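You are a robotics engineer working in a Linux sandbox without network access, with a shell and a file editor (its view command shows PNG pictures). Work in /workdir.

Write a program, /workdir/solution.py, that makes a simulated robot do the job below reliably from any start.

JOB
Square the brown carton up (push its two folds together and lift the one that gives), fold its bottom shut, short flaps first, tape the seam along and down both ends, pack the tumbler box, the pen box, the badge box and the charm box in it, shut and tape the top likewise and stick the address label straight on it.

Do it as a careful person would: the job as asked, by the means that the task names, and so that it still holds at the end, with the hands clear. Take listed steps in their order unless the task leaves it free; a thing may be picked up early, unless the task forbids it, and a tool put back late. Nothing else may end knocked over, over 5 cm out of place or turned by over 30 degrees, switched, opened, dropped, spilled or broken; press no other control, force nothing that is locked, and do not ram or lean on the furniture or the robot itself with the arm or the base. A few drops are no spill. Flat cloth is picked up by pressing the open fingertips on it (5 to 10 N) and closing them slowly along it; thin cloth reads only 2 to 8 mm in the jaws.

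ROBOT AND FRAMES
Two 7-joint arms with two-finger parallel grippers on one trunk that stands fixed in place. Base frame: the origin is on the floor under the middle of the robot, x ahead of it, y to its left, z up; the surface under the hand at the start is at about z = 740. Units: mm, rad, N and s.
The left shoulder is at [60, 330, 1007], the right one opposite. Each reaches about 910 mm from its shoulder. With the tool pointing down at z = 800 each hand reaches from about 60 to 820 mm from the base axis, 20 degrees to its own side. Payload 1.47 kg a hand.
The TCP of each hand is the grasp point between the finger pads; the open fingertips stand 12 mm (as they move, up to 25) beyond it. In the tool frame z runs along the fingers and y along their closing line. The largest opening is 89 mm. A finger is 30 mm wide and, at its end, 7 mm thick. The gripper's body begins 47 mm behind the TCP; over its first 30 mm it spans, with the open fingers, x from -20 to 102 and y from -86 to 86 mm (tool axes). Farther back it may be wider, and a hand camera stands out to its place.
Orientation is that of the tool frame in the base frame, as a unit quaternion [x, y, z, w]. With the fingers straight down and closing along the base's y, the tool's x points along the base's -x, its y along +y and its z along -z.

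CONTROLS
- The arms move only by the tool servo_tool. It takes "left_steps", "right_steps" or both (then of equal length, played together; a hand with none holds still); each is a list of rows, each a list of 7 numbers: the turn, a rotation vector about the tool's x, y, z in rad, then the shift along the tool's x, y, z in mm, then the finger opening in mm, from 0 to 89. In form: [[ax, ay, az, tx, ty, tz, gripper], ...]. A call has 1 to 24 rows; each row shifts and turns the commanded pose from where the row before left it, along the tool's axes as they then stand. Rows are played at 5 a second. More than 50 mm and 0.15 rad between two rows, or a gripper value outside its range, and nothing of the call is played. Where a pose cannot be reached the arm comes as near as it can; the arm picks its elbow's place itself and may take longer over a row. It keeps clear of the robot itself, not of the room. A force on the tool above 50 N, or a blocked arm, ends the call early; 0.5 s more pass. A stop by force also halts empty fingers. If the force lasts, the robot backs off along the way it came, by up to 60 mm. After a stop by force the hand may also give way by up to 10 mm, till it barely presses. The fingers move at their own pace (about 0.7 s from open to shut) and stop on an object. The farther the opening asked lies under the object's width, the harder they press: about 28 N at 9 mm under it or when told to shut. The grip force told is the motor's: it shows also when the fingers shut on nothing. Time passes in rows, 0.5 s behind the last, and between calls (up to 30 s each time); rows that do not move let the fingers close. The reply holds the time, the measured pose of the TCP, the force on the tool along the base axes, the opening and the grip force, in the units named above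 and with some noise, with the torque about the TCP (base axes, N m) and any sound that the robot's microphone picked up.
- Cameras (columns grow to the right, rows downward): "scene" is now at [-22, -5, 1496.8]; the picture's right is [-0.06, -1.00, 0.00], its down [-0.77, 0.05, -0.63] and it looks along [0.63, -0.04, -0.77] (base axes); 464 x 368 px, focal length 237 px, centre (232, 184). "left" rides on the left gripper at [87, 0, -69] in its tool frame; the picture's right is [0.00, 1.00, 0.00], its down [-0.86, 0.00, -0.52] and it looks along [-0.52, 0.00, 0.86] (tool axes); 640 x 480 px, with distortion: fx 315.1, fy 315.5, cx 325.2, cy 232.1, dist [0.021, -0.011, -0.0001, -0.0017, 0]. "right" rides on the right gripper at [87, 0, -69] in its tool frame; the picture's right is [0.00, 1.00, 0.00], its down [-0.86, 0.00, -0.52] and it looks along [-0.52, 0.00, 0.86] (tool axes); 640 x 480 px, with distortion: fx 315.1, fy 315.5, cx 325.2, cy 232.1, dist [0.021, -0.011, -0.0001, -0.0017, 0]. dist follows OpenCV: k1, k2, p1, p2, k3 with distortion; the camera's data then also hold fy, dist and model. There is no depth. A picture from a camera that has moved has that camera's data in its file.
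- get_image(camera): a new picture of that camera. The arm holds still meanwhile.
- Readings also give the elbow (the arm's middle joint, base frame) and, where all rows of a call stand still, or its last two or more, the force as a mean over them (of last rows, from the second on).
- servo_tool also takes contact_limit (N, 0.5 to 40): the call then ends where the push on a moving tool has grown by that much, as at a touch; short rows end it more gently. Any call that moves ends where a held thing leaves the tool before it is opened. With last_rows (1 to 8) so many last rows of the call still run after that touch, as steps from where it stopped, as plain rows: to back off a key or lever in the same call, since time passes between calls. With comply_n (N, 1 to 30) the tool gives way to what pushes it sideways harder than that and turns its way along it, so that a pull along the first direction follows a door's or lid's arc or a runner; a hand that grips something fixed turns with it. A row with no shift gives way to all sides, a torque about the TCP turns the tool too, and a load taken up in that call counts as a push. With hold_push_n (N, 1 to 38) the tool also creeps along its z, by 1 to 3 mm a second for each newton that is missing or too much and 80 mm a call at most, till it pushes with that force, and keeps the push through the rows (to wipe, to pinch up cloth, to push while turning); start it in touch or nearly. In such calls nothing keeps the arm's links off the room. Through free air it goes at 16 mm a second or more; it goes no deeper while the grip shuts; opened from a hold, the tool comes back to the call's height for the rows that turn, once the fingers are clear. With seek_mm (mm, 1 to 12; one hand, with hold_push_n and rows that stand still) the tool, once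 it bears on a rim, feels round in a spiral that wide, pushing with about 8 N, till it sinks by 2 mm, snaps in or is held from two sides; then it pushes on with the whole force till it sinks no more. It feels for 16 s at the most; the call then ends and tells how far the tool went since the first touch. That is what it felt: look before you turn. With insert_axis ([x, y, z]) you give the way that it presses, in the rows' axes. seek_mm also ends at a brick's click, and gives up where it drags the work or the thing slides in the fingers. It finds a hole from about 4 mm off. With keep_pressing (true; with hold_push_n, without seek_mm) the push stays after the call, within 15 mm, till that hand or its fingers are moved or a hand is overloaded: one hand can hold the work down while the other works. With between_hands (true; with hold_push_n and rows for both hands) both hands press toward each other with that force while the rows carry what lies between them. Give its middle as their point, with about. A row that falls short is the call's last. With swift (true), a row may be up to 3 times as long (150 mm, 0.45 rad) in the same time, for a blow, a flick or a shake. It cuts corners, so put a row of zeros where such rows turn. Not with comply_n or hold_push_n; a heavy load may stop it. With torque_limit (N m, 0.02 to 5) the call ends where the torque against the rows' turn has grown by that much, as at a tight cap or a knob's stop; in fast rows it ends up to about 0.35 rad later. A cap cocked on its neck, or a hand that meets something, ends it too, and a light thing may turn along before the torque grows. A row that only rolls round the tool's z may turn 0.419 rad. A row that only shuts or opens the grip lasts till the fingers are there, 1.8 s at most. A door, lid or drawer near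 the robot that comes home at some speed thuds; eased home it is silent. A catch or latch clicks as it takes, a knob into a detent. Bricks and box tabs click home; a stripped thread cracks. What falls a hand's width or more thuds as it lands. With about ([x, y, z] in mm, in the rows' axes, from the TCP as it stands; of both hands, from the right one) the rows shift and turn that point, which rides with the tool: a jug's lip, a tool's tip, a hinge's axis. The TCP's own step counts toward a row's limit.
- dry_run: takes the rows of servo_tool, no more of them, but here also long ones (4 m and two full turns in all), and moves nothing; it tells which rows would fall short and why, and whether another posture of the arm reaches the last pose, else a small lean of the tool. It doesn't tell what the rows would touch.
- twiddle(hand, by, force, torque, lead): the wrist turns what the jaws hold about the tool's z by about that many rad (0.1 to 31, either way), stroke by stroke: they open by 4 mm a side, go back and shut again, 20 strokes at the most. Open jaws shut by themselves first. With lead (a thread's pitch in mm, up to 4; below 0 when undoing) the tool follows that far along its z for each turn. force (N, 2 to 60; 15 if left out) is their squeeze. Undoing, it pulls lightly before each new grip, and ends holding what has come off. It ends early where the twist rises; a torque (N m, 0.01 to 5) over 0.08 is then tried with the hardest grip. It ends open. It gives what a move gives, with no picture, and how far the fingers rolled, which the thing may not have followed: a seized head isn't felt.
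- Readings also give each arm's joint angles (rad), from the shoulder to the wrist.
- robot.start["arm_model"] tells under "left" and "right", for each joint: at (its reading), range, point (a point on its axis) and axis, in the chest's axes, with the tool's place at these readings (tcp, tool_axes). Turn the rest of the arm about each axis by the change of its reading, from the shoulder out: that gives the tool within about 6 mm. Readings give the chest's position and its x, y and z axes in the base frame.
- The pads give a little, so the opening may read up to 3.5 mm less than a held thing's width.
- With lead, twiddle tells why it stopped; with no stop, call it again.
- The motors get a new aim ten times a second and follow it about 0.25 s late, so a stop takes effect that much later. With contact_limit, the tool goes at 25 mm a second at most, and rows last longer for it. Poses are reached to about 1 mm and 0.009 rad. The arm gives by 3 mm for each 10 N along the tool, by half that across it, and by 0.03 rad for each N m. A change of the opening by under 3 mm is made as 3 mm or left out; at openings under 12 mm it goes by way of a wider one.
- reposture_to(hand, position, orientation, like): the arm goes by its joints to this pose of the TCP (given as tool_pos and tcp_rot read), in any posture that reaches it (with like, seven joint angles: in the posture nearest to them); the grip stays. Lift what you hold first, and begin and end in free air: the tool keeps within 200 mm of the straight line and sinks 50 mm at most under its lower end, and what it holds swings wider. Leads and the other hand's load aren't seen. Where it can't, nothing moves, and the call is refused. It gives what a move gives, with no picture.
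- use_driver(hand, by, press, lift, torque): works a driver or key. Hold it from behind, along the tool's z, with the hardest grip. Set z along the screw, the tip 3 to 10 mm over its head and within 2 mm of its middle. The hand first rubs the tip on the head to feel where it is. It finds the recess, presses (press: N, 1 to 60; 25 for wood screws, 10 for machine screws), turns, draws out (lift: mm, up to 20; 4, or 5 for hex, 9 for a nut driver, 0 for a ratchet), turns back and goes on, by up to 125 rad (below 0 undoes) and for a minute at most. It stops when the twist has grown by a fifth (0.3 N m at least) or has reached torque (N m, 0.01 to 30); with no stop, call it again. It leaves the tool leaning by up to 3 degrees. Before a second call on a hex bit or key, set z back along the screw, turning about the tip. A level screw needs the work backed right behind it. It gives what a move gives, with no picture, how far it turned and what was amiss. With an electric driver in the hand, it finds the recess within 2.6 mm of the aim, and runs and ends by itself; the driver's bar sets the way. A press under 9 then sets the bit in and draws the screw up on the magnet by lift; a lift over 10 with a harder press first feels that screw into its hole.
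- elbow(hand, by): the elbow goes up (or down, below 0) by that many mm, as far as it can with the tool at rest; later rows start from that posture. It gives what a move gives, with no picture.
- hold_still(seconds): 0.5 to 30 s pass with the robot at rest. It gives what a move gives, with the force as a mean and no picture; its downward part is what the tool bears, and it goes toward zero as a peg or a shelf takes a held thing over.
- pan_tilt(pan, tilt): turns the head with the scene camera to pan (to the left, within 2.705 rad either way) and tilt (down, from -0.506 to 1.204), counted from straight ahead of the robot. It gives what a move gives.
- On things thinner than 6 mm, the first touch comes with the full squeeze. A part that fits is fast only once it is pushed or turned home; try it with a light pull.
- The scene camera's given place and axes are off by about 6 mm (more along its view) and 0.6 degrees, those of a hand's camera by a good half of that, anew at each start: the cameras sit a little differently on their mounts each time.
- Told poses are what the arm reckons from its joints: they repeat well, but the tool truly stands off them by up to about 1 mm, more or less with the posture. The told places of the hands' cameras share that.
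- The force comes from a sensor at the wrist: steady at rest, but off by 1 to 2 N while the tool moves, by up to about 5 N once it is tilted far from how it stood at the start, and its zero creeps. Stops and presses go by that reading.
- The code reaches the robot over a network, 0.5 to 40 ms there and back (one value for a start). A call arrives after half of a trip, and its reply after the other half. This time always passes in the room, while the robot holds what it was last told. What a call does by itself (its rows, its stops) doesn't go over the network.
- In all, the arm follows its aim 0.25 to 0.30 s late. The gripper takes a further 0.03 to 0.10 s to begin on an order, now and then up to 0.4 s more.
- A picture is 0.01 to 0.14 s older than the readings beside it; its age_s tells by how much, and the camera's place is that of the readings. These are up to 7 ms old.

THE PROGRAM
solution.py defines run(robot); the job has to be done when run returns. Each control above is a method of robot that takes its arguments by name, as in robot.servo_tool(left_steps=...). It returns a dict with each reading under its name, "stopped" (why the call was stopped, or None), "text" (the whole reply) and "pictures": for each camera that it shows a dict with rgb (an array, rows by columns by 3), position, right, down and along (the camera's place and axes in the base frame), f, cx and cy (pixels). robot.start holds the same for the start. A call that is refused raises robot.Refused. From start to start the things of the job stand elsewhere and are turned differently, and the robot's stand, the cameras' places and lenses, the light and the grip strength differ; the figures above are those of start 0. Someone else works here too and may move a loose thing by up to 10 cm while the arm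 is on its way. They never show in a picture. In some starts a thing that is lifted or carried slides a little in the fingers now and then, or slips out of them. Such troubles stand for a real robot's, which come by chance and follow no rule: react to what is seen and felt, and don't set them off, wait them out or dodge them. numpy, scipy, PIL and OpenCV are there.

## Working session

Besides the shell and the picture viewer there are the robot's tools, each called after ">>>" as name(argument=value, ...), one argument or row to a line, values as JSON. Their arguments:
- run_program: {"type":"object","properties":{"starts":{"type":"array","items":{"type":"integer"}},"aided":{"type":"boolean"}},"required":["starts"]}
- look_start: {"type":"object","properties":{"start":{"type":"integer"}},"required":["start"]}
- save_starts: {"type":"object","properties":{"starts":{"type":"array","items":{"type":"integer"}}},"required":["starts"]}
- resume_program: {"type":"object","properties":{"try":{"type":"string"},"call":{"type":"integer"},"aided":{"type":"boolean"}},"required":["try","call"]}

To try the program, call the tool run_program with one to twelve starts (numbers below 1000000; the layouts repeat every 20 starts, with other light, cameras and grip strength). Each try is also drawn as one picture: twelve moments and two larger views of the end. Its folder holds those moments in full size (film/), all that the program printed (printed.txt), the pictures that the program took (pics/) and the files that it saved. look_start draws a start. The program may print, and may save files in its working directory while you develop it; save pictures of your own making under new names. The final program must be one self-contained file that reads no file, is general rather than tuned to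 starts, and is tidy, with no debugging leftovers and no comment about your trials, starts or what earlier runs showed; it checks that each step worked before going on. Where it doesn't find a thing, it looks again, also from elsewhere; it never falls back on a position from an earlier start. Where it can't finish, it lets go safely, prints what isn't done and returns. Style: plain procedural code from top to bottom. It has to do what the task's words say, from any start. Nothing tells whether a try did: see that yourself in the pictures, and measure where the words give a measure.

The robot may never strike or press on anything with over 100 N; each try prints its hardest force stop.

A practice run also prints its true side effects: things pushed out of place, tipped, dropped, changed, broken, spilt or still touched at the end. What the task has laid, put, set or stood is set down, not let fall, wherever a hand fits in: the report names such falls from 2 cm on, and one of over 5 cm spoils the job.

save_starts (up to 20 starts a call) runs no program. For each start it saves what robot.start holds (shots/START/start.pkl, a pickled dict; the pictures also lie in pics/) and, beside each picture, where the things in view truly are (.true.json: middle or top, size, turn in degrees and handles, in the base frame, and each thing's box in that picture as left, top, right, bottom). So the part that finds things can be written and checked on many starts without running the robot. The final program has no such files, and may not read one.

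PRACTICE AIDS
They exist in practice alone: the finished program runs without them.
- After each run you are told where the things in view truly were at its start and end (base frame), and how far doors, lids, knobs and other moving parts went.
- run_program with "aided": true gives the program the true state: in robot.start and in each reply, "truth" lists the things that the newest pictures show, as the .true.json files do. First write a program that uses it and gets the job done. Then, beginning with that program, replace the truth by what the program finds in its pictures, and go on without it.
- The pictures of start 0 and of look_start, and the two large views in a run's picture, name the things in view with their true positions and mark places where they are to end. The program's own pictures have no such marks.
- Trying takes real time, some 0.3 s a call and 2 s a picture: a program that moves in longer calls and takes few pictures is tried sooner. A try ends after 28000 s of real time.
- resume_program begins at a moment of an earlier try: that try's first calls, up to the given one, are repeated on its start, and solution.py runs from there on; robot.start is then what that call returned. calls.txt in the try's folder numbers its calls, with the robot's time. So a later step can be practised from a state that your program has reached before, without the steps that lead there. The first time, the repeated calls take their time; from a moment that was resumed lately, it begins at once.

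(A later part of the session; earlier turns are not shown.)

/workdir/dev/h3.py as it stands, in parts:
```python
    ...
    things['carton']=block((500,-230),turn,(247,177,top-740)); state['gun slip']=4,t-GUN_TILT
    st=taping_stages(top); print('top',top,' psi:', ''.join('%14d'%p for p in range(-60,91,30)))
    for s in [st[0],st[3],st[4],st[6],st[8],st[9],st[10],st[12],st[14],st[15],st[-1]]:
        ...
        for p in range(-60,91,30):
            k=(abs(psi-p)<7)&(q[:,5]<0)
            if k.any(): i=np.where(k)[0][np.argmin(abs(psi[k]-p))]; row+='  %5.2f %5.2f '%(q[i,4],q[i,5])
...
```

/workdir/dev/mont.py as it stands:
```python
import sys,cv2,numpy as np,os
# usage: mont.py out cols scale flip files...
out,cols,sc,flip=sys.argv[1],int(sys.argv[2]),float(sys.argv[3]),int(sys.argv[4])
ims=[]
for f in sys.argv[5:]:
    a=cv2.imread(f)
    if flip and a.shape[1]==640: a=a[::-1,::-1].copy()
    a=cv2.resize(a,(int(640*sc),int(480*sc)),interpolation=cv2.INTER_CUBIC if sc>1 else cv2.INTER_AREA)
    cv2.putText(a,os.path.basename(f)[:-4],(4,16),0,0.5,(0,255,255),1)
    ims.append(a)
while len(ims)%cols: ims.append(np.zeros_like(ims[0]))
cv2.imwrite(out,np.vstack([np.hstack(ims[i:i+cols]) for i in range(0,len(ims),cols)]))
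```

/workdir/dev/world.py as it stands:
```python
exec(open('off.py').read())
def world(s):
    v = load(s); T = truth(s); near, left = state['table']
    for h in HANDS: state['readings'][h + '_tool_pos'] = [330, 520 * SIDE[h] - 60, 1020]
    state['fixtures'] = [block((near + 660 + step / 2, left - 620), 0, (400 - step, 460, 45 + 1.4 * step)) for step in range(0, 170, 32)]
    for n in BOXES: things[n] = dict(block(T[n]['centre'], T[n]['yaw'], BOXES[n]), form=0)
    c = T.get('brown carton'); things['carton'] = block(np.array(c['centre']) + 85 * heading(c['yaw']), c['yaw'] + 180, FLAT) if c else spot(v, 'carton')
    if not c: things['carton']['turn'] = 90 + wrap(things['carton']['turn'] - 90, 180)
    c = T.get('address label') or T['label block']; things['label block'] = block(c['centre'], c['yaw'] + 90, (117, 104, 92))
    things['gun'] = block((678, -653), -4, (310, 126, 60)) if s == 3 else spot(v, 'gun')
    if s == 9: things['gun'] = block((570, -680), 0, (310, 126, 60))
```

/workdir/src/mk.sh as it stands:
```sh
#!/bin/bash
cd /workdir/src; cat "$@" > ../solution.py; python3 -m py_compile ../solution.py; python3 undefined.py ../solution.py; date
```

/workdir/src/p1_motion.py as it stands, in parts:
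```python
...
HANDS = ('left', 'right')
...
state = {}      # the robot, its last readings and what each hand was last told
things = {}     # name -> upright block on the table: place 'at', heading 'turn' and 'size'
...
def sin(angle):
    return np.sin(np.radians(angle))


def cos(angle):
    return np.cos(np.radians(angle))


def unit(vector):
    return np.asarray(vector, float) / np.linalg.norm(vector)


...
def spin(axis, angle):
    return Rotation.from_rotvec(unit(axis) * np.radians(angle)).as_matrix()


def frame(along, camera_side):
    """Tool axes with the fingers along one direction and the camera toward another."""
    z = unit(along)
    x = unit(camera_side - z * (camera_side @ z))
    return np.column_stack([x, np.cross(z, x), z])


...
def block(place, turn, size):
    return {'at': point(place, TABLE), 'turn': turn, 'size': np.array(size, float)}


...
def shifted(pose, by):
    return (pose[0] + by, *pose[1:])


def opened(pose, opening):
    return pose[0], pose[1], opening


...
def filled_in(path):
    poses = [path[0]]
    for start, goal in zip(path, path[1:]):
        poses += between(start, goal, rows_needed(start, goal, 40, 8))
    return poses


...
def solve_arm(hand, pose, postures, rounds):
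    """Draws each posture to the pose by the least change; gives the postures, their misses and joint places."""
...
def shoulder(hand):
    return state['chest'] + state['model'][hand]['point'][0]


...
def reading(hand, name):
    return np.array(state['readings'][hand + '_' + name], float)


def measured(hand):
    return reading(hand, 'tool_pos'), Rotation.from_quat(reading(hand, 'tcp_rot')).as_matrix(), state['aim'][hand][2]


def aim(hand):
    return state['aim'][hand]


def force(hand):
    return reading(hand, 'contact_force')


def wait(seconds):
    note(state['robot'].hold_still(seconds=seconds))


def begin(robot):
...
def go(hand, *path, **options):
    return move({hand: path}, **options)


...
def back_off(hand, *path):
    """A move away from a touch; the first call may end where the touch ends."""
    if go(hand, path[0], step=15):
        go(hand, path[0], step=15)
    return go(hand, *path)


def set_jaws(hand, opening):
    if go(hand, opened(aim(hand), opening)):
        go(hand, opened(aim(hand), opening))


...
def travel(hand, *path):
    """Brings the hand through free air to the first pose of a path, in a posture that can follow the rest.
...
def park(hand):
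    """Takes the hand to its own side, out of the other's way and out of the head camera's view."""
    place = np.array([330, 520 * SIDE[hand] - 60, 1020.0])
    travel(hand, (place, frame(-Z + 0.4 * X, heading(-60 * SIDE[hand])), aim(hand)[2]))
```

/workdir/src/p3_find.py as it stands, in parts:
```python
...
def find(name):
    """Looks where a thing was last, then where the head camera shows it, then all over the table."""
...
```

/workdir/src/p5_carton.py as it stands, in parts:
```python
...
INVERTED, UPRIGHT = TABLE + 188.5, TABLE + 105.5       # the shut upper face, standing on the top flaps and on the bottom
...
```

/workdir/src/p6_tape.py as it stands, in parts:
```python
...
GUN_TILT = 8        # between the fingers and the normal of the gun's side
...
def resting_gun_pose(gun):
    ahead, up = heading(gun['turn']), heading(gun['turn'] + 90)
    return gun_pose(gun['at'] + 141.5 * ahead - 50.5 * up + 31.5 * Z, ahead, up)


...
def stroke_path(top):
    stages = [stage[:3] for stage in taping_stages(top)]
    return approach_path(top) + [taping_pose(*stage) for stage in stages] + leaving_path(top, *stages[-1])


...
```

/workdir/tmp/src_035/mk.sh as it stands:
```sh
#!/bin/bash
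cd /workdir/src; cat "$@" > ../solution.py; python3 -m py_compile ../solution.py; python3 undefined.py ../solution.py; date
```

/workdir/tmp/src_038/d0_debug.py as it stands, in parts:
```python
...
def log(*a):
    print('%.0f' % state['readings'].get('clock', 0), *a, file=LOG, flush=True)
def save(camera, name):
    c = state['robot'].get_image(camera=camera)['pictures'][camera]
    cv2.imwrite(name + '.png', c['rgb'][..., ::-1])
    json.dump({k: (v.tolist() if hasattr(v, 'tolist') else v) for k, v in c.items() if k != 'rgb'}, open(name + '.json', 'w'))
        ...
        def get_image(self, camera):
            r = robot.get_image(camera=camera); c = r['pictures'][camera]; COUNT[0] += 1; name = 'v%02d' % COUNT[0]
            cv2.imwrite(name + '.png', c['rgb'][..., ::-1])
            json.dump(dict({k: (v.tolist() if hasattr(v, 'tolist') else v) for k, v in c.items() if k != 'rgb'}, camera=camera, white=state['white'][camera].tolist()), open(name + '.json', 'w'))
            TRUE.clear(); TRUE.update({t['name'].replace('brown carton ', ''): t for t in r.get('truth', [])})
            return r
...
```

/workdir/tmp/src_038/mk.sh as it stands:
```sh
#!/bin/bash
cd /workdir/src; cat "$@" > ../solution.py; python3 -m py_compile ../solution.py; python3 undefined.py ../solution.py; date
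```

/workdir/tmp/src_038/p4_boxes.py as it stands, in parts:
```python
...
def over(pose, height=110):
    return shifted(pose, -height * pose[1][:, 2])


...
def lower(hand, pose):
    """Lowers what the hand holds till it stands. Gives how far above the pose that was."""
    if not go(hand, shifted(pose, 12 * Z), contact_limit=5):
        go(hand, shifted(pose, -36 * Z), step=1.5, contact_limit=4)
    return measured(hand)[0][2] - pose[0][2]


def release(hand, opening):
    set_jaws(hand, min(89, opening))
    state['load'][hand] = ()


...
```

```bash
cd /workdir; awk '/== take_gun/{f=1} f{print} /== keep_gun/{exit}' runs/039_start3/log.txt | cut -c1-150; for r in runs/03[1-8]_start*; do echo $r $(grep -h "HUB" $r/log.txt | awk '{print $1":"$4$5$6}' | sed 's/true//' | head -12 | tr '\n' ' ') $(grep -o " g[0-9]*" $r/log.txt | sort | uniq -c | sort -rn | head -1); done; grep -n "gun\|COM\|mass" dev/lib.py | head
```

```text
28 == take_gun
30 travel<look r [ 632 -629 1031] F[ 0.2 -0.2  0.1] w88.8  
30 SPOT v06 gun [ 678.  -654.1] -4.4 form 0 clear true [679.0, -649.0, 769.0] -5.0
32 travel<take_gun r [ 617 -665  883] F[0.5 0.1 0.9] w55.9  
32 SPOT v07 gun [ 677.7 -654.8] -4.4 form 0 clear true [679.0, -649.0, 769.0] -5.0
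35 take_gun<run r [ 626 -666  811] F[ 0.3 -0.1  0. ] w55.9  
37 take_gun<run r [ 630 -667  772] F[ 0.1 -0.5  0.2] w55.9  
38 set_jaws<take_gun r [ 630 -666  772] F[0.1 0.7 0.1] w22.1  
38 HUB v08 [ 74.7 -12.7] true centre [47.4  2.9 16.8] handle [-46.5   3.   -1. ]
40 take_gun<run r [ 630 -667  822] F[ 0.1 -0.2 -3.1] w22.1 g20  
44 run<<module> r [ 453 -566 1020] F[ 0.4 -0.2 -3.8] w22.1 g20  
44 HUB v09 [96.  18.1] true centre [51.4 24.7 17.1] handle [-28.2 -25.4   0.1]
44 ([-0.51, -0.15, -0.06, 2.08, 0.07, 1.1, -0.6], [65.0, -337.0, 1305.0])
45 change_posture<change_posture r [ 452 -566 1051] F[ 0.  -0.2 -4.6] w22.1 g20  
52 change_posture<change_posture r [ 593 -394 1200] F[ 0.2 -0.7 -4.4] w22.1 g20  
52 POSTURE right [-0.5 -0.2 -0.1  2.1  0.1  1.1 -0.6] [-0.5  0.1 -0.1  1.7  1.2  1.6  2.4] 
52 travel None
52 HUB v10 [96.3 18.2] true centre [51.3 24.7 17.1] handle [-27.3 -26.    0.6]
52 ([-0.51, 0.09, -0.05, 1.66, 1.18, 1.58, 2.41], [128.0, -371.0, 1294.0])
52 == lay_gun_down
59 change_posture<change_posture r [ 623 -662 1003] F[ 0.1  0.  -4. ] w22.1 g20  
59 POSTURE right [-0.5  0.1 -0.1  1.7  1.2  1.6  2.4] [-0.1  0.6 -0.8  1.2  0.5  1.3 -0.7] 
61 lay_gun_down<run r [ 634 -668  837] F[-0.3 -0.3 -2. ] w22.1 g20  
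61 == lower right
64 lower<lay_gun_down r [ 634 -668  788] F[-0.8 -0.2 -1.4] w22.1 g20  
68 lower<lay_gun_down r [ 635 -668  773] F[ 0.4 -0.7 -0.3] w22.1 g20  STOP stopped in row 15 (right hand): the force on the tool changed by as much as
68    -> lower 0.1
69 set_jaws<release r [ 634 -668  773] F[-0.1 -0.2  0.2] w55.9 g0  
71 back_off<lay_gun_down r [ 618 -667  900] F[-0.2 -0.6 -0.1] w55.7 g0  
72 back_off<lay_gun_down r [ 618 -666  900] F[ 0.2 -0.3 -0.1] w55.9 g0  
72 == keep_gun_at_home
runs/031_start0
runs/031_start12
runs/031_start18
runs/031_start2
runs/031_start3
runs/031_start6
runs/032_start0 6 g
runs/032_start3 6 g
runs/032_start7 6 g
runs/033_start3 42 g20
runs/034_start3 1 g20
runs/035_start3 369:[80.7-13.2] 383:[86.6-1.2] 386:[86.8-0.5] 389:[86.6-1.2] 392:[86.8-1.1] 392:[86.8-1.1] 404:[85.2-4.9] 422:[86.8-0.6] 443:[85.3-4.5] 463:[86.6-0.6] 50 g20
runs/036_start3
runs/037_start3
runs/038_start1 376:[81.7-10.9] 382:[82.3-10.2] 398:[81.3-10. 400:[81.8-10. 406:[81.4-9.9] 9 g28
runs/038_start12 323:[78.1-12.3] 328:[80.4-8.2] 346:[83.6-3.1] 351:[83.3-2.8] 356:[83.-2.8] 358:[83.8-3.] 361:[83.8-3.] 364:[83.5-2.8] 487:[77.4-11.4] 492:[91.9.7] 509:[93.814.7] 511:[94.115.2] 109 g28
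runs/038_start14 347:[77.7-13.7] 353:[78.6-13.5] 370:[77.2-12.9] 376:[77.-12.8] 381:[77.2-12.6] 386:[78.-13.3] 389:[77.8-13.1] 393:[77.5-13.3] 45 g28
runs/038_start4 281:[76.4-15.1] 286:[77.2-14.2] 301:[75.7-14.4] 304:[75.9-14.5] 8 g28
runs/038_start5 2 g
runs/038_start9 2 g
182:def gun_hand(roller, u, v, g=0):
185:def gun_pose(roller, t, alpha):
186:    a = rad(alpha); return gun_hand(roller, -np.cos(a) * t - np.sin(a) * Z, -np.sin(a) * t + np.cos(a) * Z)
```

```bash
cd /workdir/runs; python3 ../dev/mont.py ../tmp/m.png 2 1 0 039_start3/v07.png 039_start3/v08.png 039_start3/v09.png 039_start3/v11.png
```

```text
(no output)
```

View /workdir/tmp/m.png

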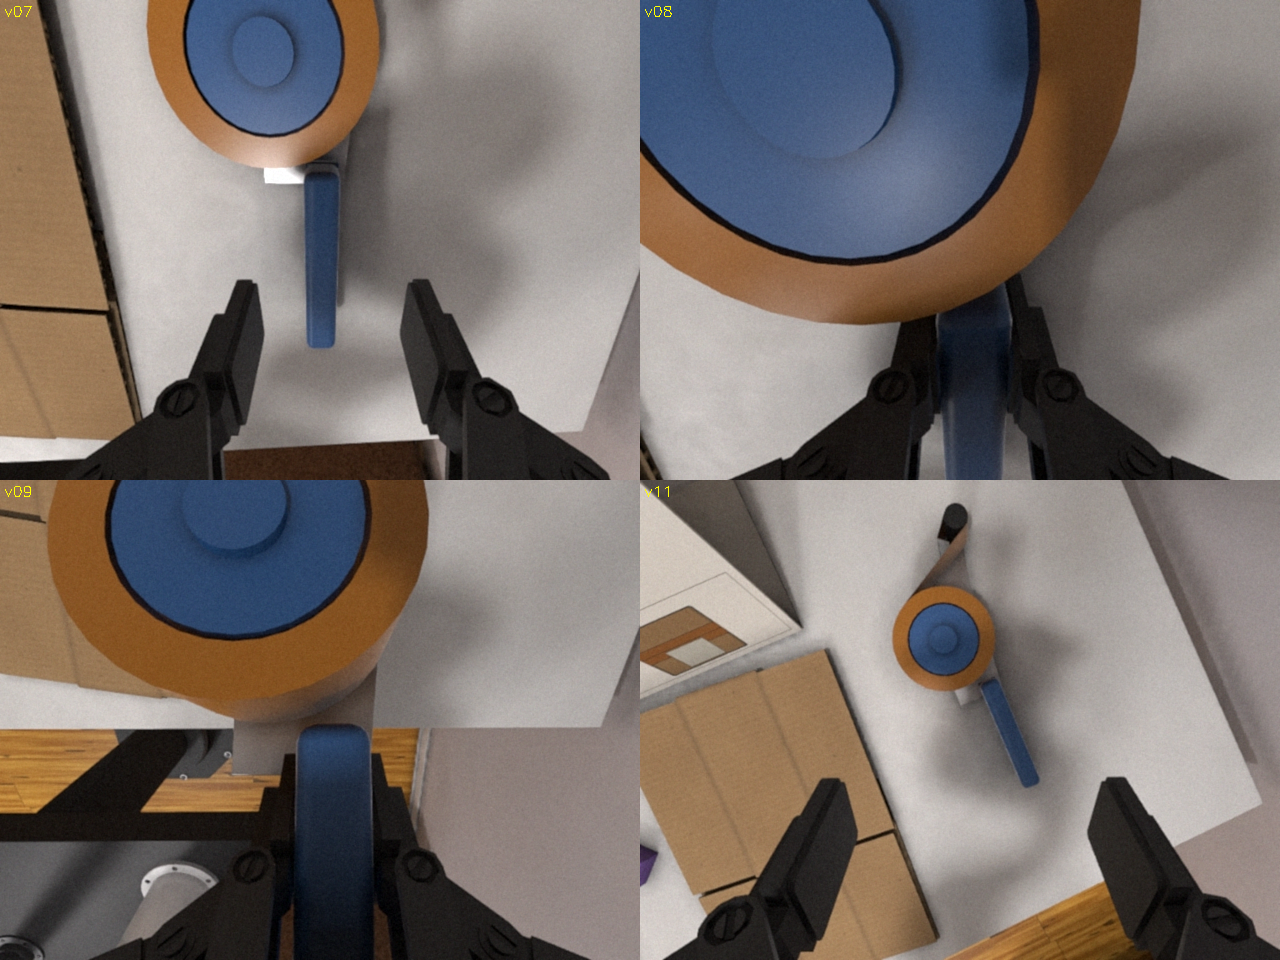

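```bash
cd /workdir/dev; sed -i 's/range(-60,91,30)/range(-30,121,30)/g; s/(q\[:,5\]<0)/(q[:,5]>0)/' h3.py; export OMP_NUM_THREADS=1; python3 h3.py 120 24 & python3 h3.py 120 40 > ../tmp/a.txt; wait; cat ../tmp/a.txt
```

```text
top 928.5  psi:            -30             0            30            60            90           120
 -134  -48  143         1.79  1.77    1.40  1.35    0.96  0.96    0.36  0.70   -0.34  0.70  ( 2.18 -1.29) [ 497. -679. 1029.]
 -134   -8  143         1.78  1.79    1.39  1.37    0.95  0.98    0.35  0.73   -0.36  0.73   -0.94  0.98  [ 497. -679. 1069.]
 -118   11  107         1.68  1.47    1.36  1.00    0.89  0.58   -0.01  0.37   -0.86  0.56   -1.35  0.99  [ 423. -550. 1207.]
  -72   11  100         1.68  1.31    1.40  0.83    0.92  0.39   -0.29  0.23   -1.18  0.57   -1.54  1.05  [ 382. -478. 1221.]
  -26   11   92         1.68  1.11    1.43  0.62    0.82  0.16   -0.97  0.22   -1.47  0.67   -1.71  1.18  [ 339. -405. 1229.]
   -3   11   88         1.67  0.98    1.43  0.48    0.56  0.04   -1.28  0.30   -1.59  0.78   -1.79  1.28  [ 318. -368. 1232.]
   20   11   81         1.65  0.73    1.39  0.23   -0.95  0.01   -1.55  0.48   -1.74  0.98   -1.93  1.48  [ 289. -318. 1233.]
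   66   11   67         1.51  0.10   -1.48  0.06   -1.69  0.58   -1.83  1.09   -2.01  1.55   -2.26  1.95  [ 229. -215. 1221.]
  112   11   52        -1.34  0.13   -1.64  0.65   -1.81  1.17   -1.99  1.62   -2.29  2.05   -2.72  2.31  [ 172. -116. 1191.]
  134   -6   12        -1.51  0.83   -1.73  1.33   -1.98  1.83   -2.31  2.22   -2.99  2.47    2.54  2.36  [  97.   14. 1016.]
  134  -48   12        -1.55  0.87   -1.75  1.35   -1.98  1.81   -2.38  2.25   -3.04  2.46    2.52  2.33  [ 97.  14. 974.]
top 845.5  psi:            -30             0            30            60            90           120
 -134  -48  143         1.81  1.74    1.43  1.32    0.98  0.93    0.40  0.67   -0.35  0.66   -0.96  0.91  [ 497. -679.  946.]
 -134   -8  143         1.80  1.75    1.41  1.33    0.97  0.94    0.41  0.69   -0.32  0.67   -0.84  0.86  [ 497. -679.  986.]
 -118   11  107         1.78  1.45    1.48  0.95    1.07  0.50    0.10  0.23   -0.99  0.44   -1.48  0.94  [ 423. -550. 1124.]
  -72   11  100         1.81  1.28    1.59  0.79    1.25  0.31   -0.38  0.05   -1.38  0.45   -1.66  0.94  [ 382. -478. 1138.]
  -26   11   92         1.87  1.08    1.73  0.58    1.58  0.09   -1.57  0.06   -1.73  0.57   -1.87  1.06  [ 339. -405. 1146.]
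   -3   11   88         1.91  0.95    1.82  0.46    1.96  0.01   -1.84  0.16   -1.85  0.66   -1.96  1.11  [ 318. -368. 1149.]
   20   11   81         1.98  0.70    2.06  0.22   -2.51  0.00   -1.99  0.39   -1.99  0.84   -2.08  1.23  [ 289. -318. 1150.]
   66   11   67         2.48  0.11   -2.43  0.13   -2.09  0.56   -2.11  0.99   -2.24  1.40                [ 229. -215. 1138.]
  112   11   52        -2.02  0.17   -1.92  0.67   -2.01  1.13   -2.18  1.57   -2.47  1.92                [ 172. -116. 1108.]
  134   -6   12        -1.56  0.89   -1.77  1.37   -2.02  1.86   -2.38  2.24   -3.05  2.45    2.49  2.30  [ 97.  14. 933.]
  134  -48   12        -1.56  0.90   -1.78  1.39   -2.04  1.87   -2.43  2.25   -3.05  2.44    2.58  2.33  [ 97.  14. 891.]
top 928.5  psi:            -30             0            30            60            90           120
 -134  -48  143         1.58  1.88    1.13  1.51    0.67  1.22    0.14  1.07   -0.38  1.11                [ 552. -701. 1064.]
 -134   -8  143         1.58  1.91    1.13  1.55    0.67  1.26    0.15  1.11   -0.37  1.15                [ 552. -701. 1104.]
 -118   11  107         1.36  1.47    0.98  1.08    0.45  0.79   -0.26  0.75   -0.77  0.93   -1.27  1.36  [ 463. -547. 1263.]
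  -72   11  100         1.34  1.32    0.95  0.89    0.33  0.62   -0.48  0.65   -1.05  0.98   -1.41  1.42  [ 418. -469. 1278.]
  -26   11   92         1.29  1.11    0.85  0.69    0.05  0.47   -0.79  0.65   -1.26  1.07   -1.55  1.55  [ 372. -389. 1288.]
   -3   11   88         1.24  0.99    0.75  0.58   -0.18  0.44   -0.97  0.71   -1.36  1.17   -1.63  1.65  [ 349. -349. 1290.]
   20   11   81         1.12  0.77    0.43  0.42   -0.65  0.48   -1.20  0.87   -1.51  1.36   -1.75  1.84  [ 316. -293. 1290.]
   66   11   67         0.36  0.36   -0.75  0.47   -1.27  0.90   -1.54  1.39   -1.80  1.91   -2.13  2.35  [ 250. -177. 1275.]
  112   11   52        -0.65  0.50   -1.20  0.90   -1.50  1.40   -1.74  1.88   -2.07  2.36                [ 186.  -67. 1237.]
  134   -6   12        -1.14  1.04   -1.44  1.50   -1.77  2.07   -2.07  2.44   -2.80  2.75    2.38  2.63  [ 100.   82. 1028.]
  134  -48   12        -1.14  1.02   -1.45  1.48   -1.69  1.91   -2.08  2.42   -2.85  2.74    2.44  2.64  [100.  82. 986.]
top 845.5  psi:            -30             0            30            60            90           120
 -134  -48  143         1.58  1.81    1.15  1.44    0.66  1.14    0.13  1.00   -0.42  1.06   -0.92  1.28  [ 552. -701.  981.]
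 -134   -8  143         1.57  1.84    1.14  1.48    0.66  1.17    0.13  1.03   -0.43  1.09   -0.87  1.29  [ 552. -701. 1021.]
 -118   11  107         1.45  1.40    1.08  0.95    0.51  0.63   -0.24  0.57   -0.93  0.84   -1.37  1.28  [ 463. -547. 1180.]
  -72   11  100         1.46  1.22    1.11  0.76    0.42  0.42   -0.64  0.48   -1.20  0.85   -1.52  1.31  [ 418. -469. 1195.]
  -26   11   92         1.46  1.00    1.09  0.52    0.08  0.24   -1.04  0.48   -1.43  0.95   -1.69  1.45  [ 372. -389. 1205.]
   -3   11   88         1.45  0.86    1.04  0.39   -0.34  0.19   -1.23  0.55   -1.54  1.04   -1.77  1.55  [ 349. -349. 1207.]
   20   11   81         1.40  0.63    0.76  0.18   -1.01  0.26   -1.46  0.73   -1.69  1.26   -1.90  1.75  [ 316. -293. 1207.]
   66   11   67         0.67  0.11   -1.18  0.29   -1.53  0.78   -1.73  1.29   -1.93  1.78   -2.23  2.19  [ 250. -177. 1192.]
  112   11   52        -0.94  0.35   -1.39  0.80   -1.63  1.31   -1.84  1.80   -2.17  2.26   -2.79  2.56  [ 186.  -67. 1154.]
  134   -6   12        -1.14  1.00   -1.46  1.47   -1.74  1.96   -2.14  2.44   -2.83  2.71    2.50  2.63  [100.  82. 945.]
  134  -48   12        -1.14  0.99   -1.46  1.45   -1.75  1.95   -2.13  2.39   -2.84  2.69                [100.  82. 903.]
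```

```bash
cd /workdir/dev; cat > h5.py <<'E'
exec(open('world.py').read())
np.set_printoptions(precision=2)
world(3); things.pop('gun')
low,high=state['model']['right']['range'].T
def swivel(pose,j):
    w=pose[0]-247*pose[1][:,2]; n_=unit(w-shoulder('right')); up=unit(Z-n_*(n_@Z)); rt=np.cross(n_,up); e=j[:,3]-shoulder('right'); return np.degrees(np.arctan2(e@rt,e@up))
def sols(pose, n=600):
    seeds=np.random.default_rng(0).uniform(-1,1,(n,7))*[1,0.8,1,0.5,1.5,0.6,3]+[1.3,-1.2,-1.2,2.0,0,0.9,0]
    q,miss,j=solve_arm('right',pose,seeds,30); k=(miss<1)&(q[:,5]>0)&(q[:,1]<0); q,j=q[k],j[k]
    return q,swivel(pose,j)
def trace(q, path):
    Q=[];J=[];M=[]
    for pose in filled_in(path):
        q, miss, j = solve_arm('right', pose, q, 3); Q.append(q); J.append(j); M.append(miss)
    return np.array(Q),np.array(J),np.array(M)
flip=int(sys.argv[1]); F=spin(Z,180*flip)
for t in (8,16,24,32,40):
  res={}
  for wp in ((470,-230),(520,-230),(530,-190),(480,-180)):
    for top in (INVERTED,UPRIGHT):
        things['carton']=block(wp,120,(247,177,top-740)); state['gun slip']=3,t-GUN_TILT
        p=[(a,b@F,c) for a,b,c in stroke_path(top)][1:]
        q,psi=sols(p[0]); P=(60,75,90,105)
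        idx=[np.argmin(abs(psi-x)) for x in P]; Q,J,M=trace(q[idx],p)
        for n,x in enumerate(P):
            mar=np.minimum(Q[:,n]-low,high-Q[:,n]).min(0)
            res.setdefault(x,[]).append([abs(psi[idx[n]]-x),mar.min(),mar.argmin()+1,Q[:,n,5].min(),np.linalg.norm(J[:,n,3,:2]-[-50,0],axis=1).min(),J[:,n,3,2].min(),M[:,n].max(),*Q[0,n],*Q[-3,n]])
  for x,r in res.items():
    r=np.array(r); print('flip',flip,'tilt',t,'psi',x,'dpsi %.0f margin %.2f J%d j6min %.2f body %.0f elz %.0f miss %.0f'%(r[:,0].max(),r[:,1].min(),r[r[:,1].argmin(),2],r[:,3].min(),r[:,4].min(),r[:,5].min(),r[:,6].max()),r[1,7:14],r[1,14:])
E
export OMP_NUM_THREADS=1; python3 h5.py 0 & python3 h5.py 1 > ../tmp/a.txt; wait; cat ../tmp/a.txt
```

```text
flip 0 tilt 8 psi 60 dpsi 0 margin 0.00 J1 j6min -1.66 body 107 elz 941 miss 543 [ 1.4  -1.16 -1.76  2.03  0.79  0.5   1.93] [ 3.05 -1.09 -1.83  1.61  2.06 -1.66  2.93]
flip 0 tilt 8 psi 75 dpsi 0 margin 0.00 J6 j6min -1.66 body 104 elz 950 miss 458 [ 1.36 -1.37 -1.68  2.07  0.37  0.38  2.21] [ 2.36  0.85 -0.75  2.55  1.32 -1.03  2.  ]
flip 0 tilt 8 psi 90 dpsi 0 margin 0.00 J6 j6min -1.66 body 70 elz 953 miss 29 [ 1.34 -1.59 -1.64  2.08 -0.15  0.36  2.58] [ 1.79  0.65 -0.24  2.51  1.2  -1.41  1.84]
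flip 0 tilt 8 psi 105 dpsi 3 margin 0.00 J7 j6min -1.66 body 71 elz 893 miss 41 [ 1.34 -1.79 -1.59  2.05 -0.6   0.43  2.9 ] [ 1.52  0.63  0.01  2.5   1.14 -1.54  1.77]
flip 0 tilt 16 psi 60 dpsi 0 margin 0.00 J6 j6min -1.66 body 74 elz 952 miss 40 [ 1.44 -1.14 -1.78  1.95  0.53  0.61  2.16] [ 1.83  0.67 -0.24  2.38  1.41 -1.35  1.69]
flip 0 tilt 16 psi 75 dpsi 0 margin 0.00 J7 j6min -1.66 body 89 elz 973 miss 9 [ 1.4  -1.35 -1.69  1.97  0.15  0.54  2.42] [ 1.35  0.67  0.23  2.37  1.27 -1.61  1.62]
flip 0 tilt 16 psi 90 dpsi 1 margin 0.00 J7 j6min -1.66 body 146 elz 965 miss 48 [ 1.38 -1.57 -1.61  1.97 -0.27  0.56  2.71] [ 1.34  0.67  0.24  2.37  1.27 -1.62  1.61]
flip 0 tilt 16 psi 105 dpsi 6 margin 0.00 J7 j6min -1.66 body 130 elz 908 miss 15 [ 1.38 -1.79 -1.53  1.94 -0.64  0.65  2.95] [-0.7  -0.94  2.31  2.39  1.64 -0.88  1.72]
flip 0 tilt 24 psi 60 dpsi 1 margin 0.00 J7 j6min -1.66 body 110 elz 966 miss 6 [ 1.49 -1.13 -1.81  1.83  0.36  0.77  2.33] [-0.8  -0.91  2.37  2.21  1.86 -0.95  1.45]
flip 0 tilt 24 psi 75 dpsi 1 margin 0.00 J7 j6min -1.66 body 209 elz 892 miss 42 [ 1.45 -1.33 -1.7   1.84  0.03  0.73  2.54] [-0.1  -1.79  1.81  2.58  0.74  0.36  2.91]
flip 0 tilt 24 psi 90 dpsi 1 margin 0.00 J7 j6min -1.66 body 198 elz 897 miss 34 [ 1.44 -1.55 -1.59  1.84 -0.32  0.76  2.77] [-0.1  -1.79  1.81  2.58  0.74  0.36  2.91]
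flip 0 tilt 24 psi 105 dpsi 5 margin 0.00 J7 j6min -1.66 body 198 elz 897 miss 34 [ 1.45 -1.75 -1.47  1.81 -0.62  0.85  2.96] [-0.1  -1.79  1.81  2.58  0.74  0.36  2.91]
flip 0 tilt 32 psi 60 dpsi 0 margin 0.00 J7 j6min -0.25 body 193 elz 893 miss 6 [ 1.57 -1.13 -1.84  1.69  0.23  0.94  2.44] [-0.14 -1.84  1.73  2.48  0.68  0.59  2.93]
flip 0 tilt 32 psi 75 dpsi 1 margin 0.00 J7 j6min -0.25 body 193 elz 893 miss 9 [ 1.53 -1.32 -1.7   1.7  -0.06  0.92  2.62] [-0.14 -1.84  1.73  2.48  0.68  0.59  2.93]
flip 0 tilt 32 psi 90 dpsi 1 margin 0.00 J7 j6min -0.25 body 193 elz 893 miss 11 [ 1.52 -1.53 -1.56  1.69 -0.37  0.97  2.82] [-0.14 -1.84  1.73  2.48  0.68  0.59  2.93]
flip 0 tilt 32 psi 105 dpsi 7 margin 0.00 J7 j6min -0.25 body 193 elz 893 miss 23 [ 1.54 -1.72 -1.42  1.67 -0.62  1.05  2.97] [-0.14 -1.84  1.73  2.48  0.68  0.59  2.93]
flip 0 tilt 40 psi 60 dpsi 0 margin 0.00 J7 j6min 0.01 body 182 elz 892 miss 15 [ 1.66 -1.14 -1.87  1.53  0.13  1.13  2.52] [-0.22 -1.87  1.66  2.36  0.62  0.79  2.95]
flip 0 tilt 40 psi 75 dpsi 0 margin 0.00 J7 j6min 0.01 body 182 elz 892 miss 16 [ 1.62 -1.33 -1.69  1.53 -0.14  1.13  2.69] [-0.22 -1.87  1.66  2.36  0.62  0.79  2.95]
flip 0 tilt 40 psi 90 dpsi 1 margin 0.00 J7 j6min 0.01 body 182 elz 892 miss 17 [ 1.62 -1.5  -1.54  1.52 -0.38  1.17  2.83] [-0.22 -1.87  1.66  2.36  0.62  0.79  2.95]
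flip 0 tilt 40 psi 105 dpsi 8 margin 0.00 J7 j6min 0.01 body 182 elz 892 miss 25 [ 1.64 -1.68 -1.39  1.5  -0.61  1.25  2.96] [-0.22 -1.87  1.66  2.36  0.62  0.79  2.95]
flip 1 tilt 8 psi 60 dpsi 0 margin 0.00 J1 j6min -1.66 body 107 elz 941 miss 543 [ 1.4  -1.16 -1.76  2.03  0.79  0.5  -1.21] [ 3.05 -1.09 -1.83  1.62  2.06 -1.66 -0.22]
flip 1 tilt 8 psi 75 dpsi 0 margin 0.00 J6 j6min -1.66 body 105 elz 950 miss 458 [ 1.36 -1.37 -1.68  2.07  0.37  0.38 -0.93] [ 2.36  0.86 -0.76  2.55  1.32 -1.02 -1.15]
flip 1 tilt 8 psi 90 dpsi 0 margin 0.00 J6 j6min -1.66 body 70 elz 952 miss 29 [ 1.34 -1.59 -1.64  2.08 -0.15  0.36 -0.56] [ 1.79  0.65 -0.24  2.51  1.2  -1.41 -1.31]
flip 1 tilt 8 psi 105 dpsi 0 margin 0.00 J6 j6min -1.66 body 72 elz 893 miss 44 [ 1.34 -1.81 -1.59  2.05 -0.63  0.44 -0.23] [ 1.51  0.63  0.02  2.5   1.14 -1.55 -1.38]
flip 1 tilt 16 psi 60 dpsi 0 margin 0.00 J6 j6min -1.66 body 74 elz 948 miss 37 [ 1.44 -1.15 -1.78  1.95  0.53  0.61 -0.97] [ 1.82  0.66 -0.23  2.38  1.4  -1.36 -1.45]
flip 1 tilt 16 psi 75 dpsi 0 margin 0.00 J6 j6min -1.66 body 89 elz 976 miss 8 [ 1.4  -1.35 -1.69  1.97  0.15  0.54 -0.72] [ 1.35  0.67  0.23  2.37  1.27 -1.61 -1.53]
flip 1 tilt 16 psi 90 dpsi 0 margin 0.00 J6 j6min -1.66 body 147 elz 965 miss 47 [ 1.38 -1.57 -1.62  1.97 -0.26  0.56 -0.44] [ 1.34  0.67  0.24  2.37  1.27 -1.62 -1.53]
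flip 1 tilt 16 psi 105 dpsi 0 margin 0.00 J6 j6min -1.66 body 134 elz 908 miss 23 [ 1.38 -1.78 -1.53  1.94 -0.63  0.65 -0.2 ] [-0.67 -0.95  2.29  2.39  1.66 -0.86 -1.42]
flip 1 tilt 24 psi 60 dpsi 0 margin 0.00 J6 j6min -1.66 body 114 elz 990 miss 4 [ 1.49 -1.13 -1.81  1.83  0.35  0.77 -0.81] [-0.77 -0.93  2.35  2.21  1.88 -0.93 -1.7 ]
flip 1 tilt 24 psi 75 dpsi 1 margin 0.00 J6 j6min -1.66 body 208 elz 889 miss 41 [ 1.45 -1.34 -1.69  1.84  0.01  0.73 -0.59] [-0.13 -1.6   1.75  2.62  0.27  0.27  0.12]
flip 1 tilt 24 psi 90 dpsi 0 margin 0.00 J6 j6min -1.66 body 199 elz 909 miss 35 [ 1.44 -1.55 -1.59  1.83 -0.32  0.76 -0.37] [-0.15 -1.48  1.69  2.63 -0.14  0.26  0.41]
flip 1 tilt 24 psi 105 dpsi 0 margin 0.16 J2 j6min -0.09 body 170 elz 920 miss 8 [ 1.45 -1.76 -1.47  1.81 -0.63  0.85 -0.18] [ 1.6   0.14 -0.05  2.5  -1.64  1.43  1.26]
flip 1 tilt 32 psi 60 dpsi 1 margin 0.17 J4 j6min -0.25 body 193 elz 936 miss 0 [ 1.57 -1.13 -1.84  1.69  0.23  0.94 -0.7 ] [-0.19 -1.49  1.69  2.52  0.01  0.46  0.27]
flip 1 tilt 32 psi 75 dpsi 0 margin 0.18 J4 j6min -0.25 body 174 elz 992 miss 0 [ 1.53 -1.33 -1.7   1.7  -0.06  0.92 -0.51] [-0.21 -1.27  1.67  2.5  -0.43  0.51  0.6 ]
flip 1 tilt 32 psi 90 dpsi 0 margin 0.26 J4 j6min -0.27 body 179 elz 986 miss 0 [ 1.52 -1.53 -1.56  1.69 -0.36  0.96 -0.33] [-0.28 -0.91  1.71  2.44 -0.93  0.73  0.95]
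flip 1 tilt 32 psi 105 dpsi 1 margin 0.18 J2 j6min 0.33 body 166 elz 929 miss 0 [ 1.54 -1.73 -1.42  1.66 -0.63  1.06 -0.17] [ 1.57  0.21 -0.    2.39 -1.5   1.49  1.2 ]
flip 1 tilt 40 psi 60 dpsi 0 margin 0.27 J4 j6min 0.02 body 151 elz 1066 miss 0 [ 1.67 -1.13 -1.87  1.53  0.14  1.13 -0.62] [-0.29 -1.19  1.71  2.38 -0.41  0.71  0.57]
flip 1 tilt 40 psi 75 dpsi 0 margin 0.31 J4 j6min 0.07 body 133 elz 1032 miss 1 [ 1.62 -1.32 -1.7   1.53 -0.13  1.13 -0.46] [-0.42 -0.74  1.86  2.32 -0.92  0.99  0.93]
flip 1 tilt 40 psi 90 dpsi 1 margin 0.38 J4 j6min 0.26 body 201 elz 991 miss 0 [ 1.62 -1.51 -1.54  1.52 -0.39  1.17 -0.3 ] [ 1.02  0.33  0.59  2.27 -1.45  1.7   1.17]
flip 1 tilt 40 psi 105 dpsi 0 margin 0.20 J2 j6min 0.67 body 142 elz 937 miss 0 [ 1.64 -1.7  -1.37  1.5  -0.64  1.26 -0.17] [ 1.68  0.28 -0.12  2.27 -1.35  1.52  1.14]
```

```bash
cd /workdir; cat > dev/r5.py <<'E'
def gun_pose(roller, ahead, up):
    side, tilt = np.cross(ahead, up), state['tilt']
    return roller - 187 * ahead + 33.5 * up + side, frame(ahead * sin(tilt) - side * cos(tilt), -ahead), 0
def where(tag):
    save('right', tag)
    for camera in ('right', 'scene', 'left'):
        t = {t['name']: t for t in state['robot'].get_image(camera=camera).get('truth', [])}.get('blue tape gun')
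        if t:
            place, axes, _ = measured('right'); c, h = (t['centre'] - place) @ axes, (np.array(t['handles'][0]) - place) @ axes
            log(tag, camera, 'centre', c, 'handle', h, 'tilt %.1f' % np.degrees(np.arctan2(c[2] - h[2], h[0] - c[0])), force('right'), reading('right', 'torque').round(3).tolist(), reading('right', 'joint angles')); return
    log(tag, 'unseen')
def run(robot):
    begin(robot)
    for hand in HANDS: park(hand)
    state['table'] = 352, 328; things['gun'] = block((678, -653), -4, (310, 126, 60))
    for tilt in (10, 19):
        state['tilt'] = tilt
        find('gun'); gun = things.pop('gun'); rest = resting_gun_pose(gun); ready = opened(over(rest), 56)
        log(travel('right', ready, rest)); save('right', 'a%d' % tilt)
        go('right', opened(over(rest, 40), 56), step=25); go('right', opened(rest, 56), contact_limit=8); set_jaws('right', 0); where('b%d' % tilt)
        go('right', shifted(rest, 80 * Z), step=8); wait(1); where('c%d' % tilt)
        go('right', shifted(rest, 200 * Z - 100 * X + 60 * Y), step=30); wait(3); where('d%d' % tilt); save('scene', 's%d' % tilt)
        go('right', shifted(rest, 60 * Z)); lower('right', rest); where('e%d' % tilt); release('right', 56); back_off('right', over(aim('right'))); things['gun'] = gun
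E
cd src; ./mk.sh p[1-8]_*.py d0_debug.py ../dev/r5.py
```

```text
undefined TARE_ANGLES line 1507
undefined TARE_ANGLES line 1505
undefined Spy line 1740
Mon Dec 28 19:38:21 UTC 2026
```

>>> run_program(
  starts=[3],
  aided=true,
)

```text
start 3: the program ran to its end; ended at 81 s after 55 calls; force stops 0; side effects: none; picture: runs/040_start3/film.png
truly, at the start (base frame, mm): brown carton middle [521.0, -339.0, 742.0], turned -9.0 degrees; tumbler box middle [607.0, 193.0, 768.0], turned 175.0 degrees; brown carton inside top [514.0, -383.0, 828.0], turned -9.0 degrees; pen box middle [525.0, -36.0, 752.0], turned -20.0 degrees; badge box middle [538.0, 88.0, 755.0], turned 104.0 degrees; charm box middle [678.0, -153.0, 752.0], turned -145.0 degrees; address label middle [705.0, 17.0, 830.0], turned -108.0 degrees; brown carton left bottom flap middle [472.0, -423.0, 749.0], turned to 0.0 degrees (shut 90.0, open 0.0); brown carton left wall middle [486.0, -334.0, 749.0], turned to 2.0 degrees (shut 90.0, open 0.0); brown carton front bottom flap middle [506.0, -432.0, 742.0], turned to 0.0 degrees (shut 90.0, open 0.0); brown carton left top flap middle [500.0, -245.0, 749.0], turned to 0.0 degrees (shut 90.0, open 0.0); label block middle [705.0, 17.0, 785.0], turned -108.0 degrees; brown carton front top flap middle [536.0, -247.0, 742.0], turned to 0.0 degrees (shut 90.0, open 0.0); brown carton back bottom flap middle [674.0, -459.0, 752.0], turned to 0.0 degrees (shut 90.0, open 0.0); brown carton back wall middle [689.0, -366.0, 752.0], turned to 178.0 degrees (shut 90.0, open 0.0); brown carton back top flap middle [703.0, -273.0, 752.0], turned to 0.0 degrees (shut 90.0, open 0.0)
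truly, at the end (base frame, mm): brown carton middle [521.0, -339.0, 742.0], turned -9.0 degrees; tumbler box middle [607.0, 193.0, 768.0], turned 175.0 degrees; brown carton inside top [514.0, -383.0, 828.0], turned -9.0 degrees; pen box middle [525.0, -36.0, 752.0], turned -20.0 degrees; badge box middle [538.0, 88.0, 755.0], turned 104.0 degrees; charm box middle [678.0, -153.0, 752.0], turned -145.0 degrees; address label middle [705.0, 17.0, 830.0], turned -108.0 degrees; blue tape gun middle [680.0, -663.0, 769.0], turned -4.0 degrees; brown carton back bottom flap middle [674.0, -459.0, 752.0], turned to 0.0 degrees (shut 90.0, open 0.0); brown carton right bottom flap middle [709.0, -460.0, 745.0], turned to -0.0 degrees (shut 90.0, open 0.0); brown carton front bottom flap middle [506.0, -432.0, 742.0], turned to 0.0 degrees (shut 90.0, open 0.0); brown carton left bottom flap middle [472.0, -423.0, 749.0], turned to 0.0 degrees (shut 90.0, open 0.0); brown carton back wall middle [689.0, -366.0, 752.0], turned to 178.0 degrees (shut 90.0, open 0.0); brown carton left wall middle [486.0, -334.0, 749.0], turned to 2.0 degrees (shut 90.0, open 0.0); brown carton back top flap middle [703.0, -273.0, 752.0], turned to 0.0 degrees (shut 90.0, open 0.0); brown carton right top flap middle [738.0, -283.0, 745.0], turned to -0.0 degrees (shut 90.0, open 0.0)
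truly, parts that move: brown carton left bottom flap turns from 90 (shut) to 0 (open) degrees: 0 at the start, 0 to 0 on the way, 0 at the end; brown carton left wall turns from 90 (shut) to 0 (open) degrees: 2 at the start, 2 to 2 on the way, 2 at the end; brown carton front bottom flap turns from 90 (shut) to 0 (open) degrees: 0 at the start, 0 to 0 on the way, 0 at the end; brown carton left top flap turns from 90 (shut) to 0 (open) degrees: 0 at the start, 0 to 0 on the way, 0 at the end; brown carton front top flap turns from 90 (shut) to 0 (open) degrees: 0 at the start, 0 to 0 on the way, 0 at the end; brown carton back bottom flap turns from 90 (shut) to 0 (open) degrees: 0 at the start, 0 to 0 on the way, 0 at the end; brown carton back wall turns from 90 (shut) to 0 (open) degrees: 178 at the start, 178 to 178 on the way, 178 at the end; brown carton back top flap turns from 90 (shut) to 0 (open) degrees: 0 at the start, 0 to 0 on the way, 0 at the end
```

```bash
cd /workdir/runs/040_start3; cut -c1-230 log.txt | grep -v "back_off\|=="; python3 ../../dev/mont.py ../../tmp/m.png 3 0.7 0 a10.png b10.png d10.png a19.png b19.png d19.png
```

```text
4 travel<park l [ 330  460 1021] F[-0.5  1.2 -1.4] w88.8  
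11 change_posture<change_posture r [ 330 -580 1020] F[0.3 0.  0. ] w88.8  
11 POSTURE right [-1.  -0.6  0.7  2.3  0.4  1.4  2.6] [-0.5 -0.6 -0.4  2.5  0.1  1.  -1.9] 
14 travel<look r [ 632 -631 1032] F[0.  0.3 0.1] w88.8  
14 SPOT v01 gun [ 679.  -655.1] -4.6 form 0 clear true [679.0, -649.0, 769.0] -5.0
20 travel<run r [ 614 -668  881] F[-0.3 -0.1  0.5] w55.9  
20 None
21 run<<module> r [ 625 -669  812] F[ 0.1 -0.2  0.4] w55.9  
23 run<<module> r [ 633 -669  773] F[ 0.1 -0.1  0.3] w55.9  
24 set_jaws<run r [ 633 -668  773] F[0.3 1.5 1.6] w22.1  
24 b10 right centre [-43.2  16.8  12. ] handle [48.3 -0.3 -4.7] tilt 10.3 [0.3 1.5 1.6] [0.07, -0.12, 0.12] [-0.3  0.8 -0.4  1.5  0.5  0.7  2.4]
27 run<<module> r [ 632 -669  853] F[ 0.1  0.1 -4.3] w22.1  
28 c10 right centre [-44.1  17.   28.7] handle [ 30.4   0.4 -26.9] tilt 36.8 [ 0.1  0.  -4.2] [-0.06, 0.3, 0.0] [-0.3  0.7 -0.4  1.5  0.4  0.9  2.4]
30 run<<module> r [ 532 -610  973] F[ 0.2 -0.3 -4.1] w22.1  
34 d10 right centre [-43.8  17.3  29.1] handle [ 30.5   0.8 -27.5] tilt 37.3 [ 0.1 -0.2 -4.1] [-0.03, 0.3, 0.01] [-0.1  0.2 -0.5  1.9  0.2  1.   2.5]
36 run<<module> r [ 633 -670  833] F[-0.5 -0.2 -1.9] w22.1  
38 lower<run r [ 633 -669  785] F[-0.1 -0.1 -1.9] w22.1  
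41 lower<run r [ 633 -670  773] F[0.2 0.  1. ] w22.1  STOP stopped in row 12 (right hand): the force on the tool changed by as much as was asked; the commanded pose now 
41    -> lower 0.6
41 e10 right centre [-43.8  16.6  11.9] handle [48.7 -0.3 -4.3] tilt 9.9 [0.2 0.  1. ] [-0.14, 0.12, 0.0] [-0.3  0.8 -0.4  1.5  0.5  0.8  2.4]
42 set_jaws<release r [ 632 -670  773] F[ 0.3 -0.1  0.1] w55.9  
50 travel<look r [ 632 -630 1032] F[-0.2 -0.2 -0.1] w88.8  
50 SPOT v02 gun [ 677.3 -662.8] 356.2 form 0 clear true [679.0, -657.0, 769.0] -5.0
56 travel<run r [ 595 -674  876] F[-0.1 -0.2 -0.1] w55.9  
56 None
57 run<<module> r [ 618 -676  810] F[-0.2 -0.2  0.1] w55.9  
59 run<<module> r [ 631 -677  772] F[ 0.1 -0.1  0. ] w55.9  
60 set_jaws<run r [ 631 -677  772] F[-0.3  0.8  0.6] w22.1  
60 b19 right centre [-43.3  16.8  17.9] handle [ 45.6  -0.9 -13. ] tilt 19.2 [-0.3  0.8  0.6] [0.19, 0.09, 0.09] [-0.3  0.8 -0.3  1.6  0.7  0.6  2.1]
63 run<<module> r [ 630 -676  852] F[-0.1 -0.2 -4.1] w22.1  
65 c19 right centre [-42.8  16.5  30.8] handle [ 30.6  -0.1 -27. ] tilt 38.2 [ 0.  -0.2 -4.1] [-0.03, 0.3, 0.01] [-0.3  0.6 -0.4  1.6  0.6  0.7  2.2]
67 run<<module> r [ 530 -615  971] F[ 0.  -0.2 -4.2] w22.1  
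70 d19 right centre [-42.   16.6  30.5] handle [ 30.9  -0.3 -27.8] tilt 38.7 [-0.1  0.  -4.3] [-0.06, 0.27, 0.01] [-0.1  0.1 -0.5  2.   0.3  0.8  2.4]
72 run<<module> r [ 632 -676  832] F[ 0.2 -0.4 -4. ] w22.1  
74 lower<run r [ 631 -676  784] F[ 0.1 -0.4 -2.1] w22.1  
77 lower<run r [ 632 -677  772] F[-0.1 -0.4 -0.4] w22.1  STOP stopped in row 11 (right hand): the force on the tool changed by as much as was asked; the commanded pose now 
77    -> lower -0.4
77 e19 right centre [-42.8  16.9  18.2] handle [ 45.1  -0.1 -12.4] tilt 19.1 [-0.1 -0.4 -0.4] [0.06, -0.14, -0.02] [-0.3  0.8 -0.3  1.6  0.7  0.6  2.1]
78 set_jaws<release r [ 632 -677  772] F[ 0.1 -0.3  0. ] w55.9  
```

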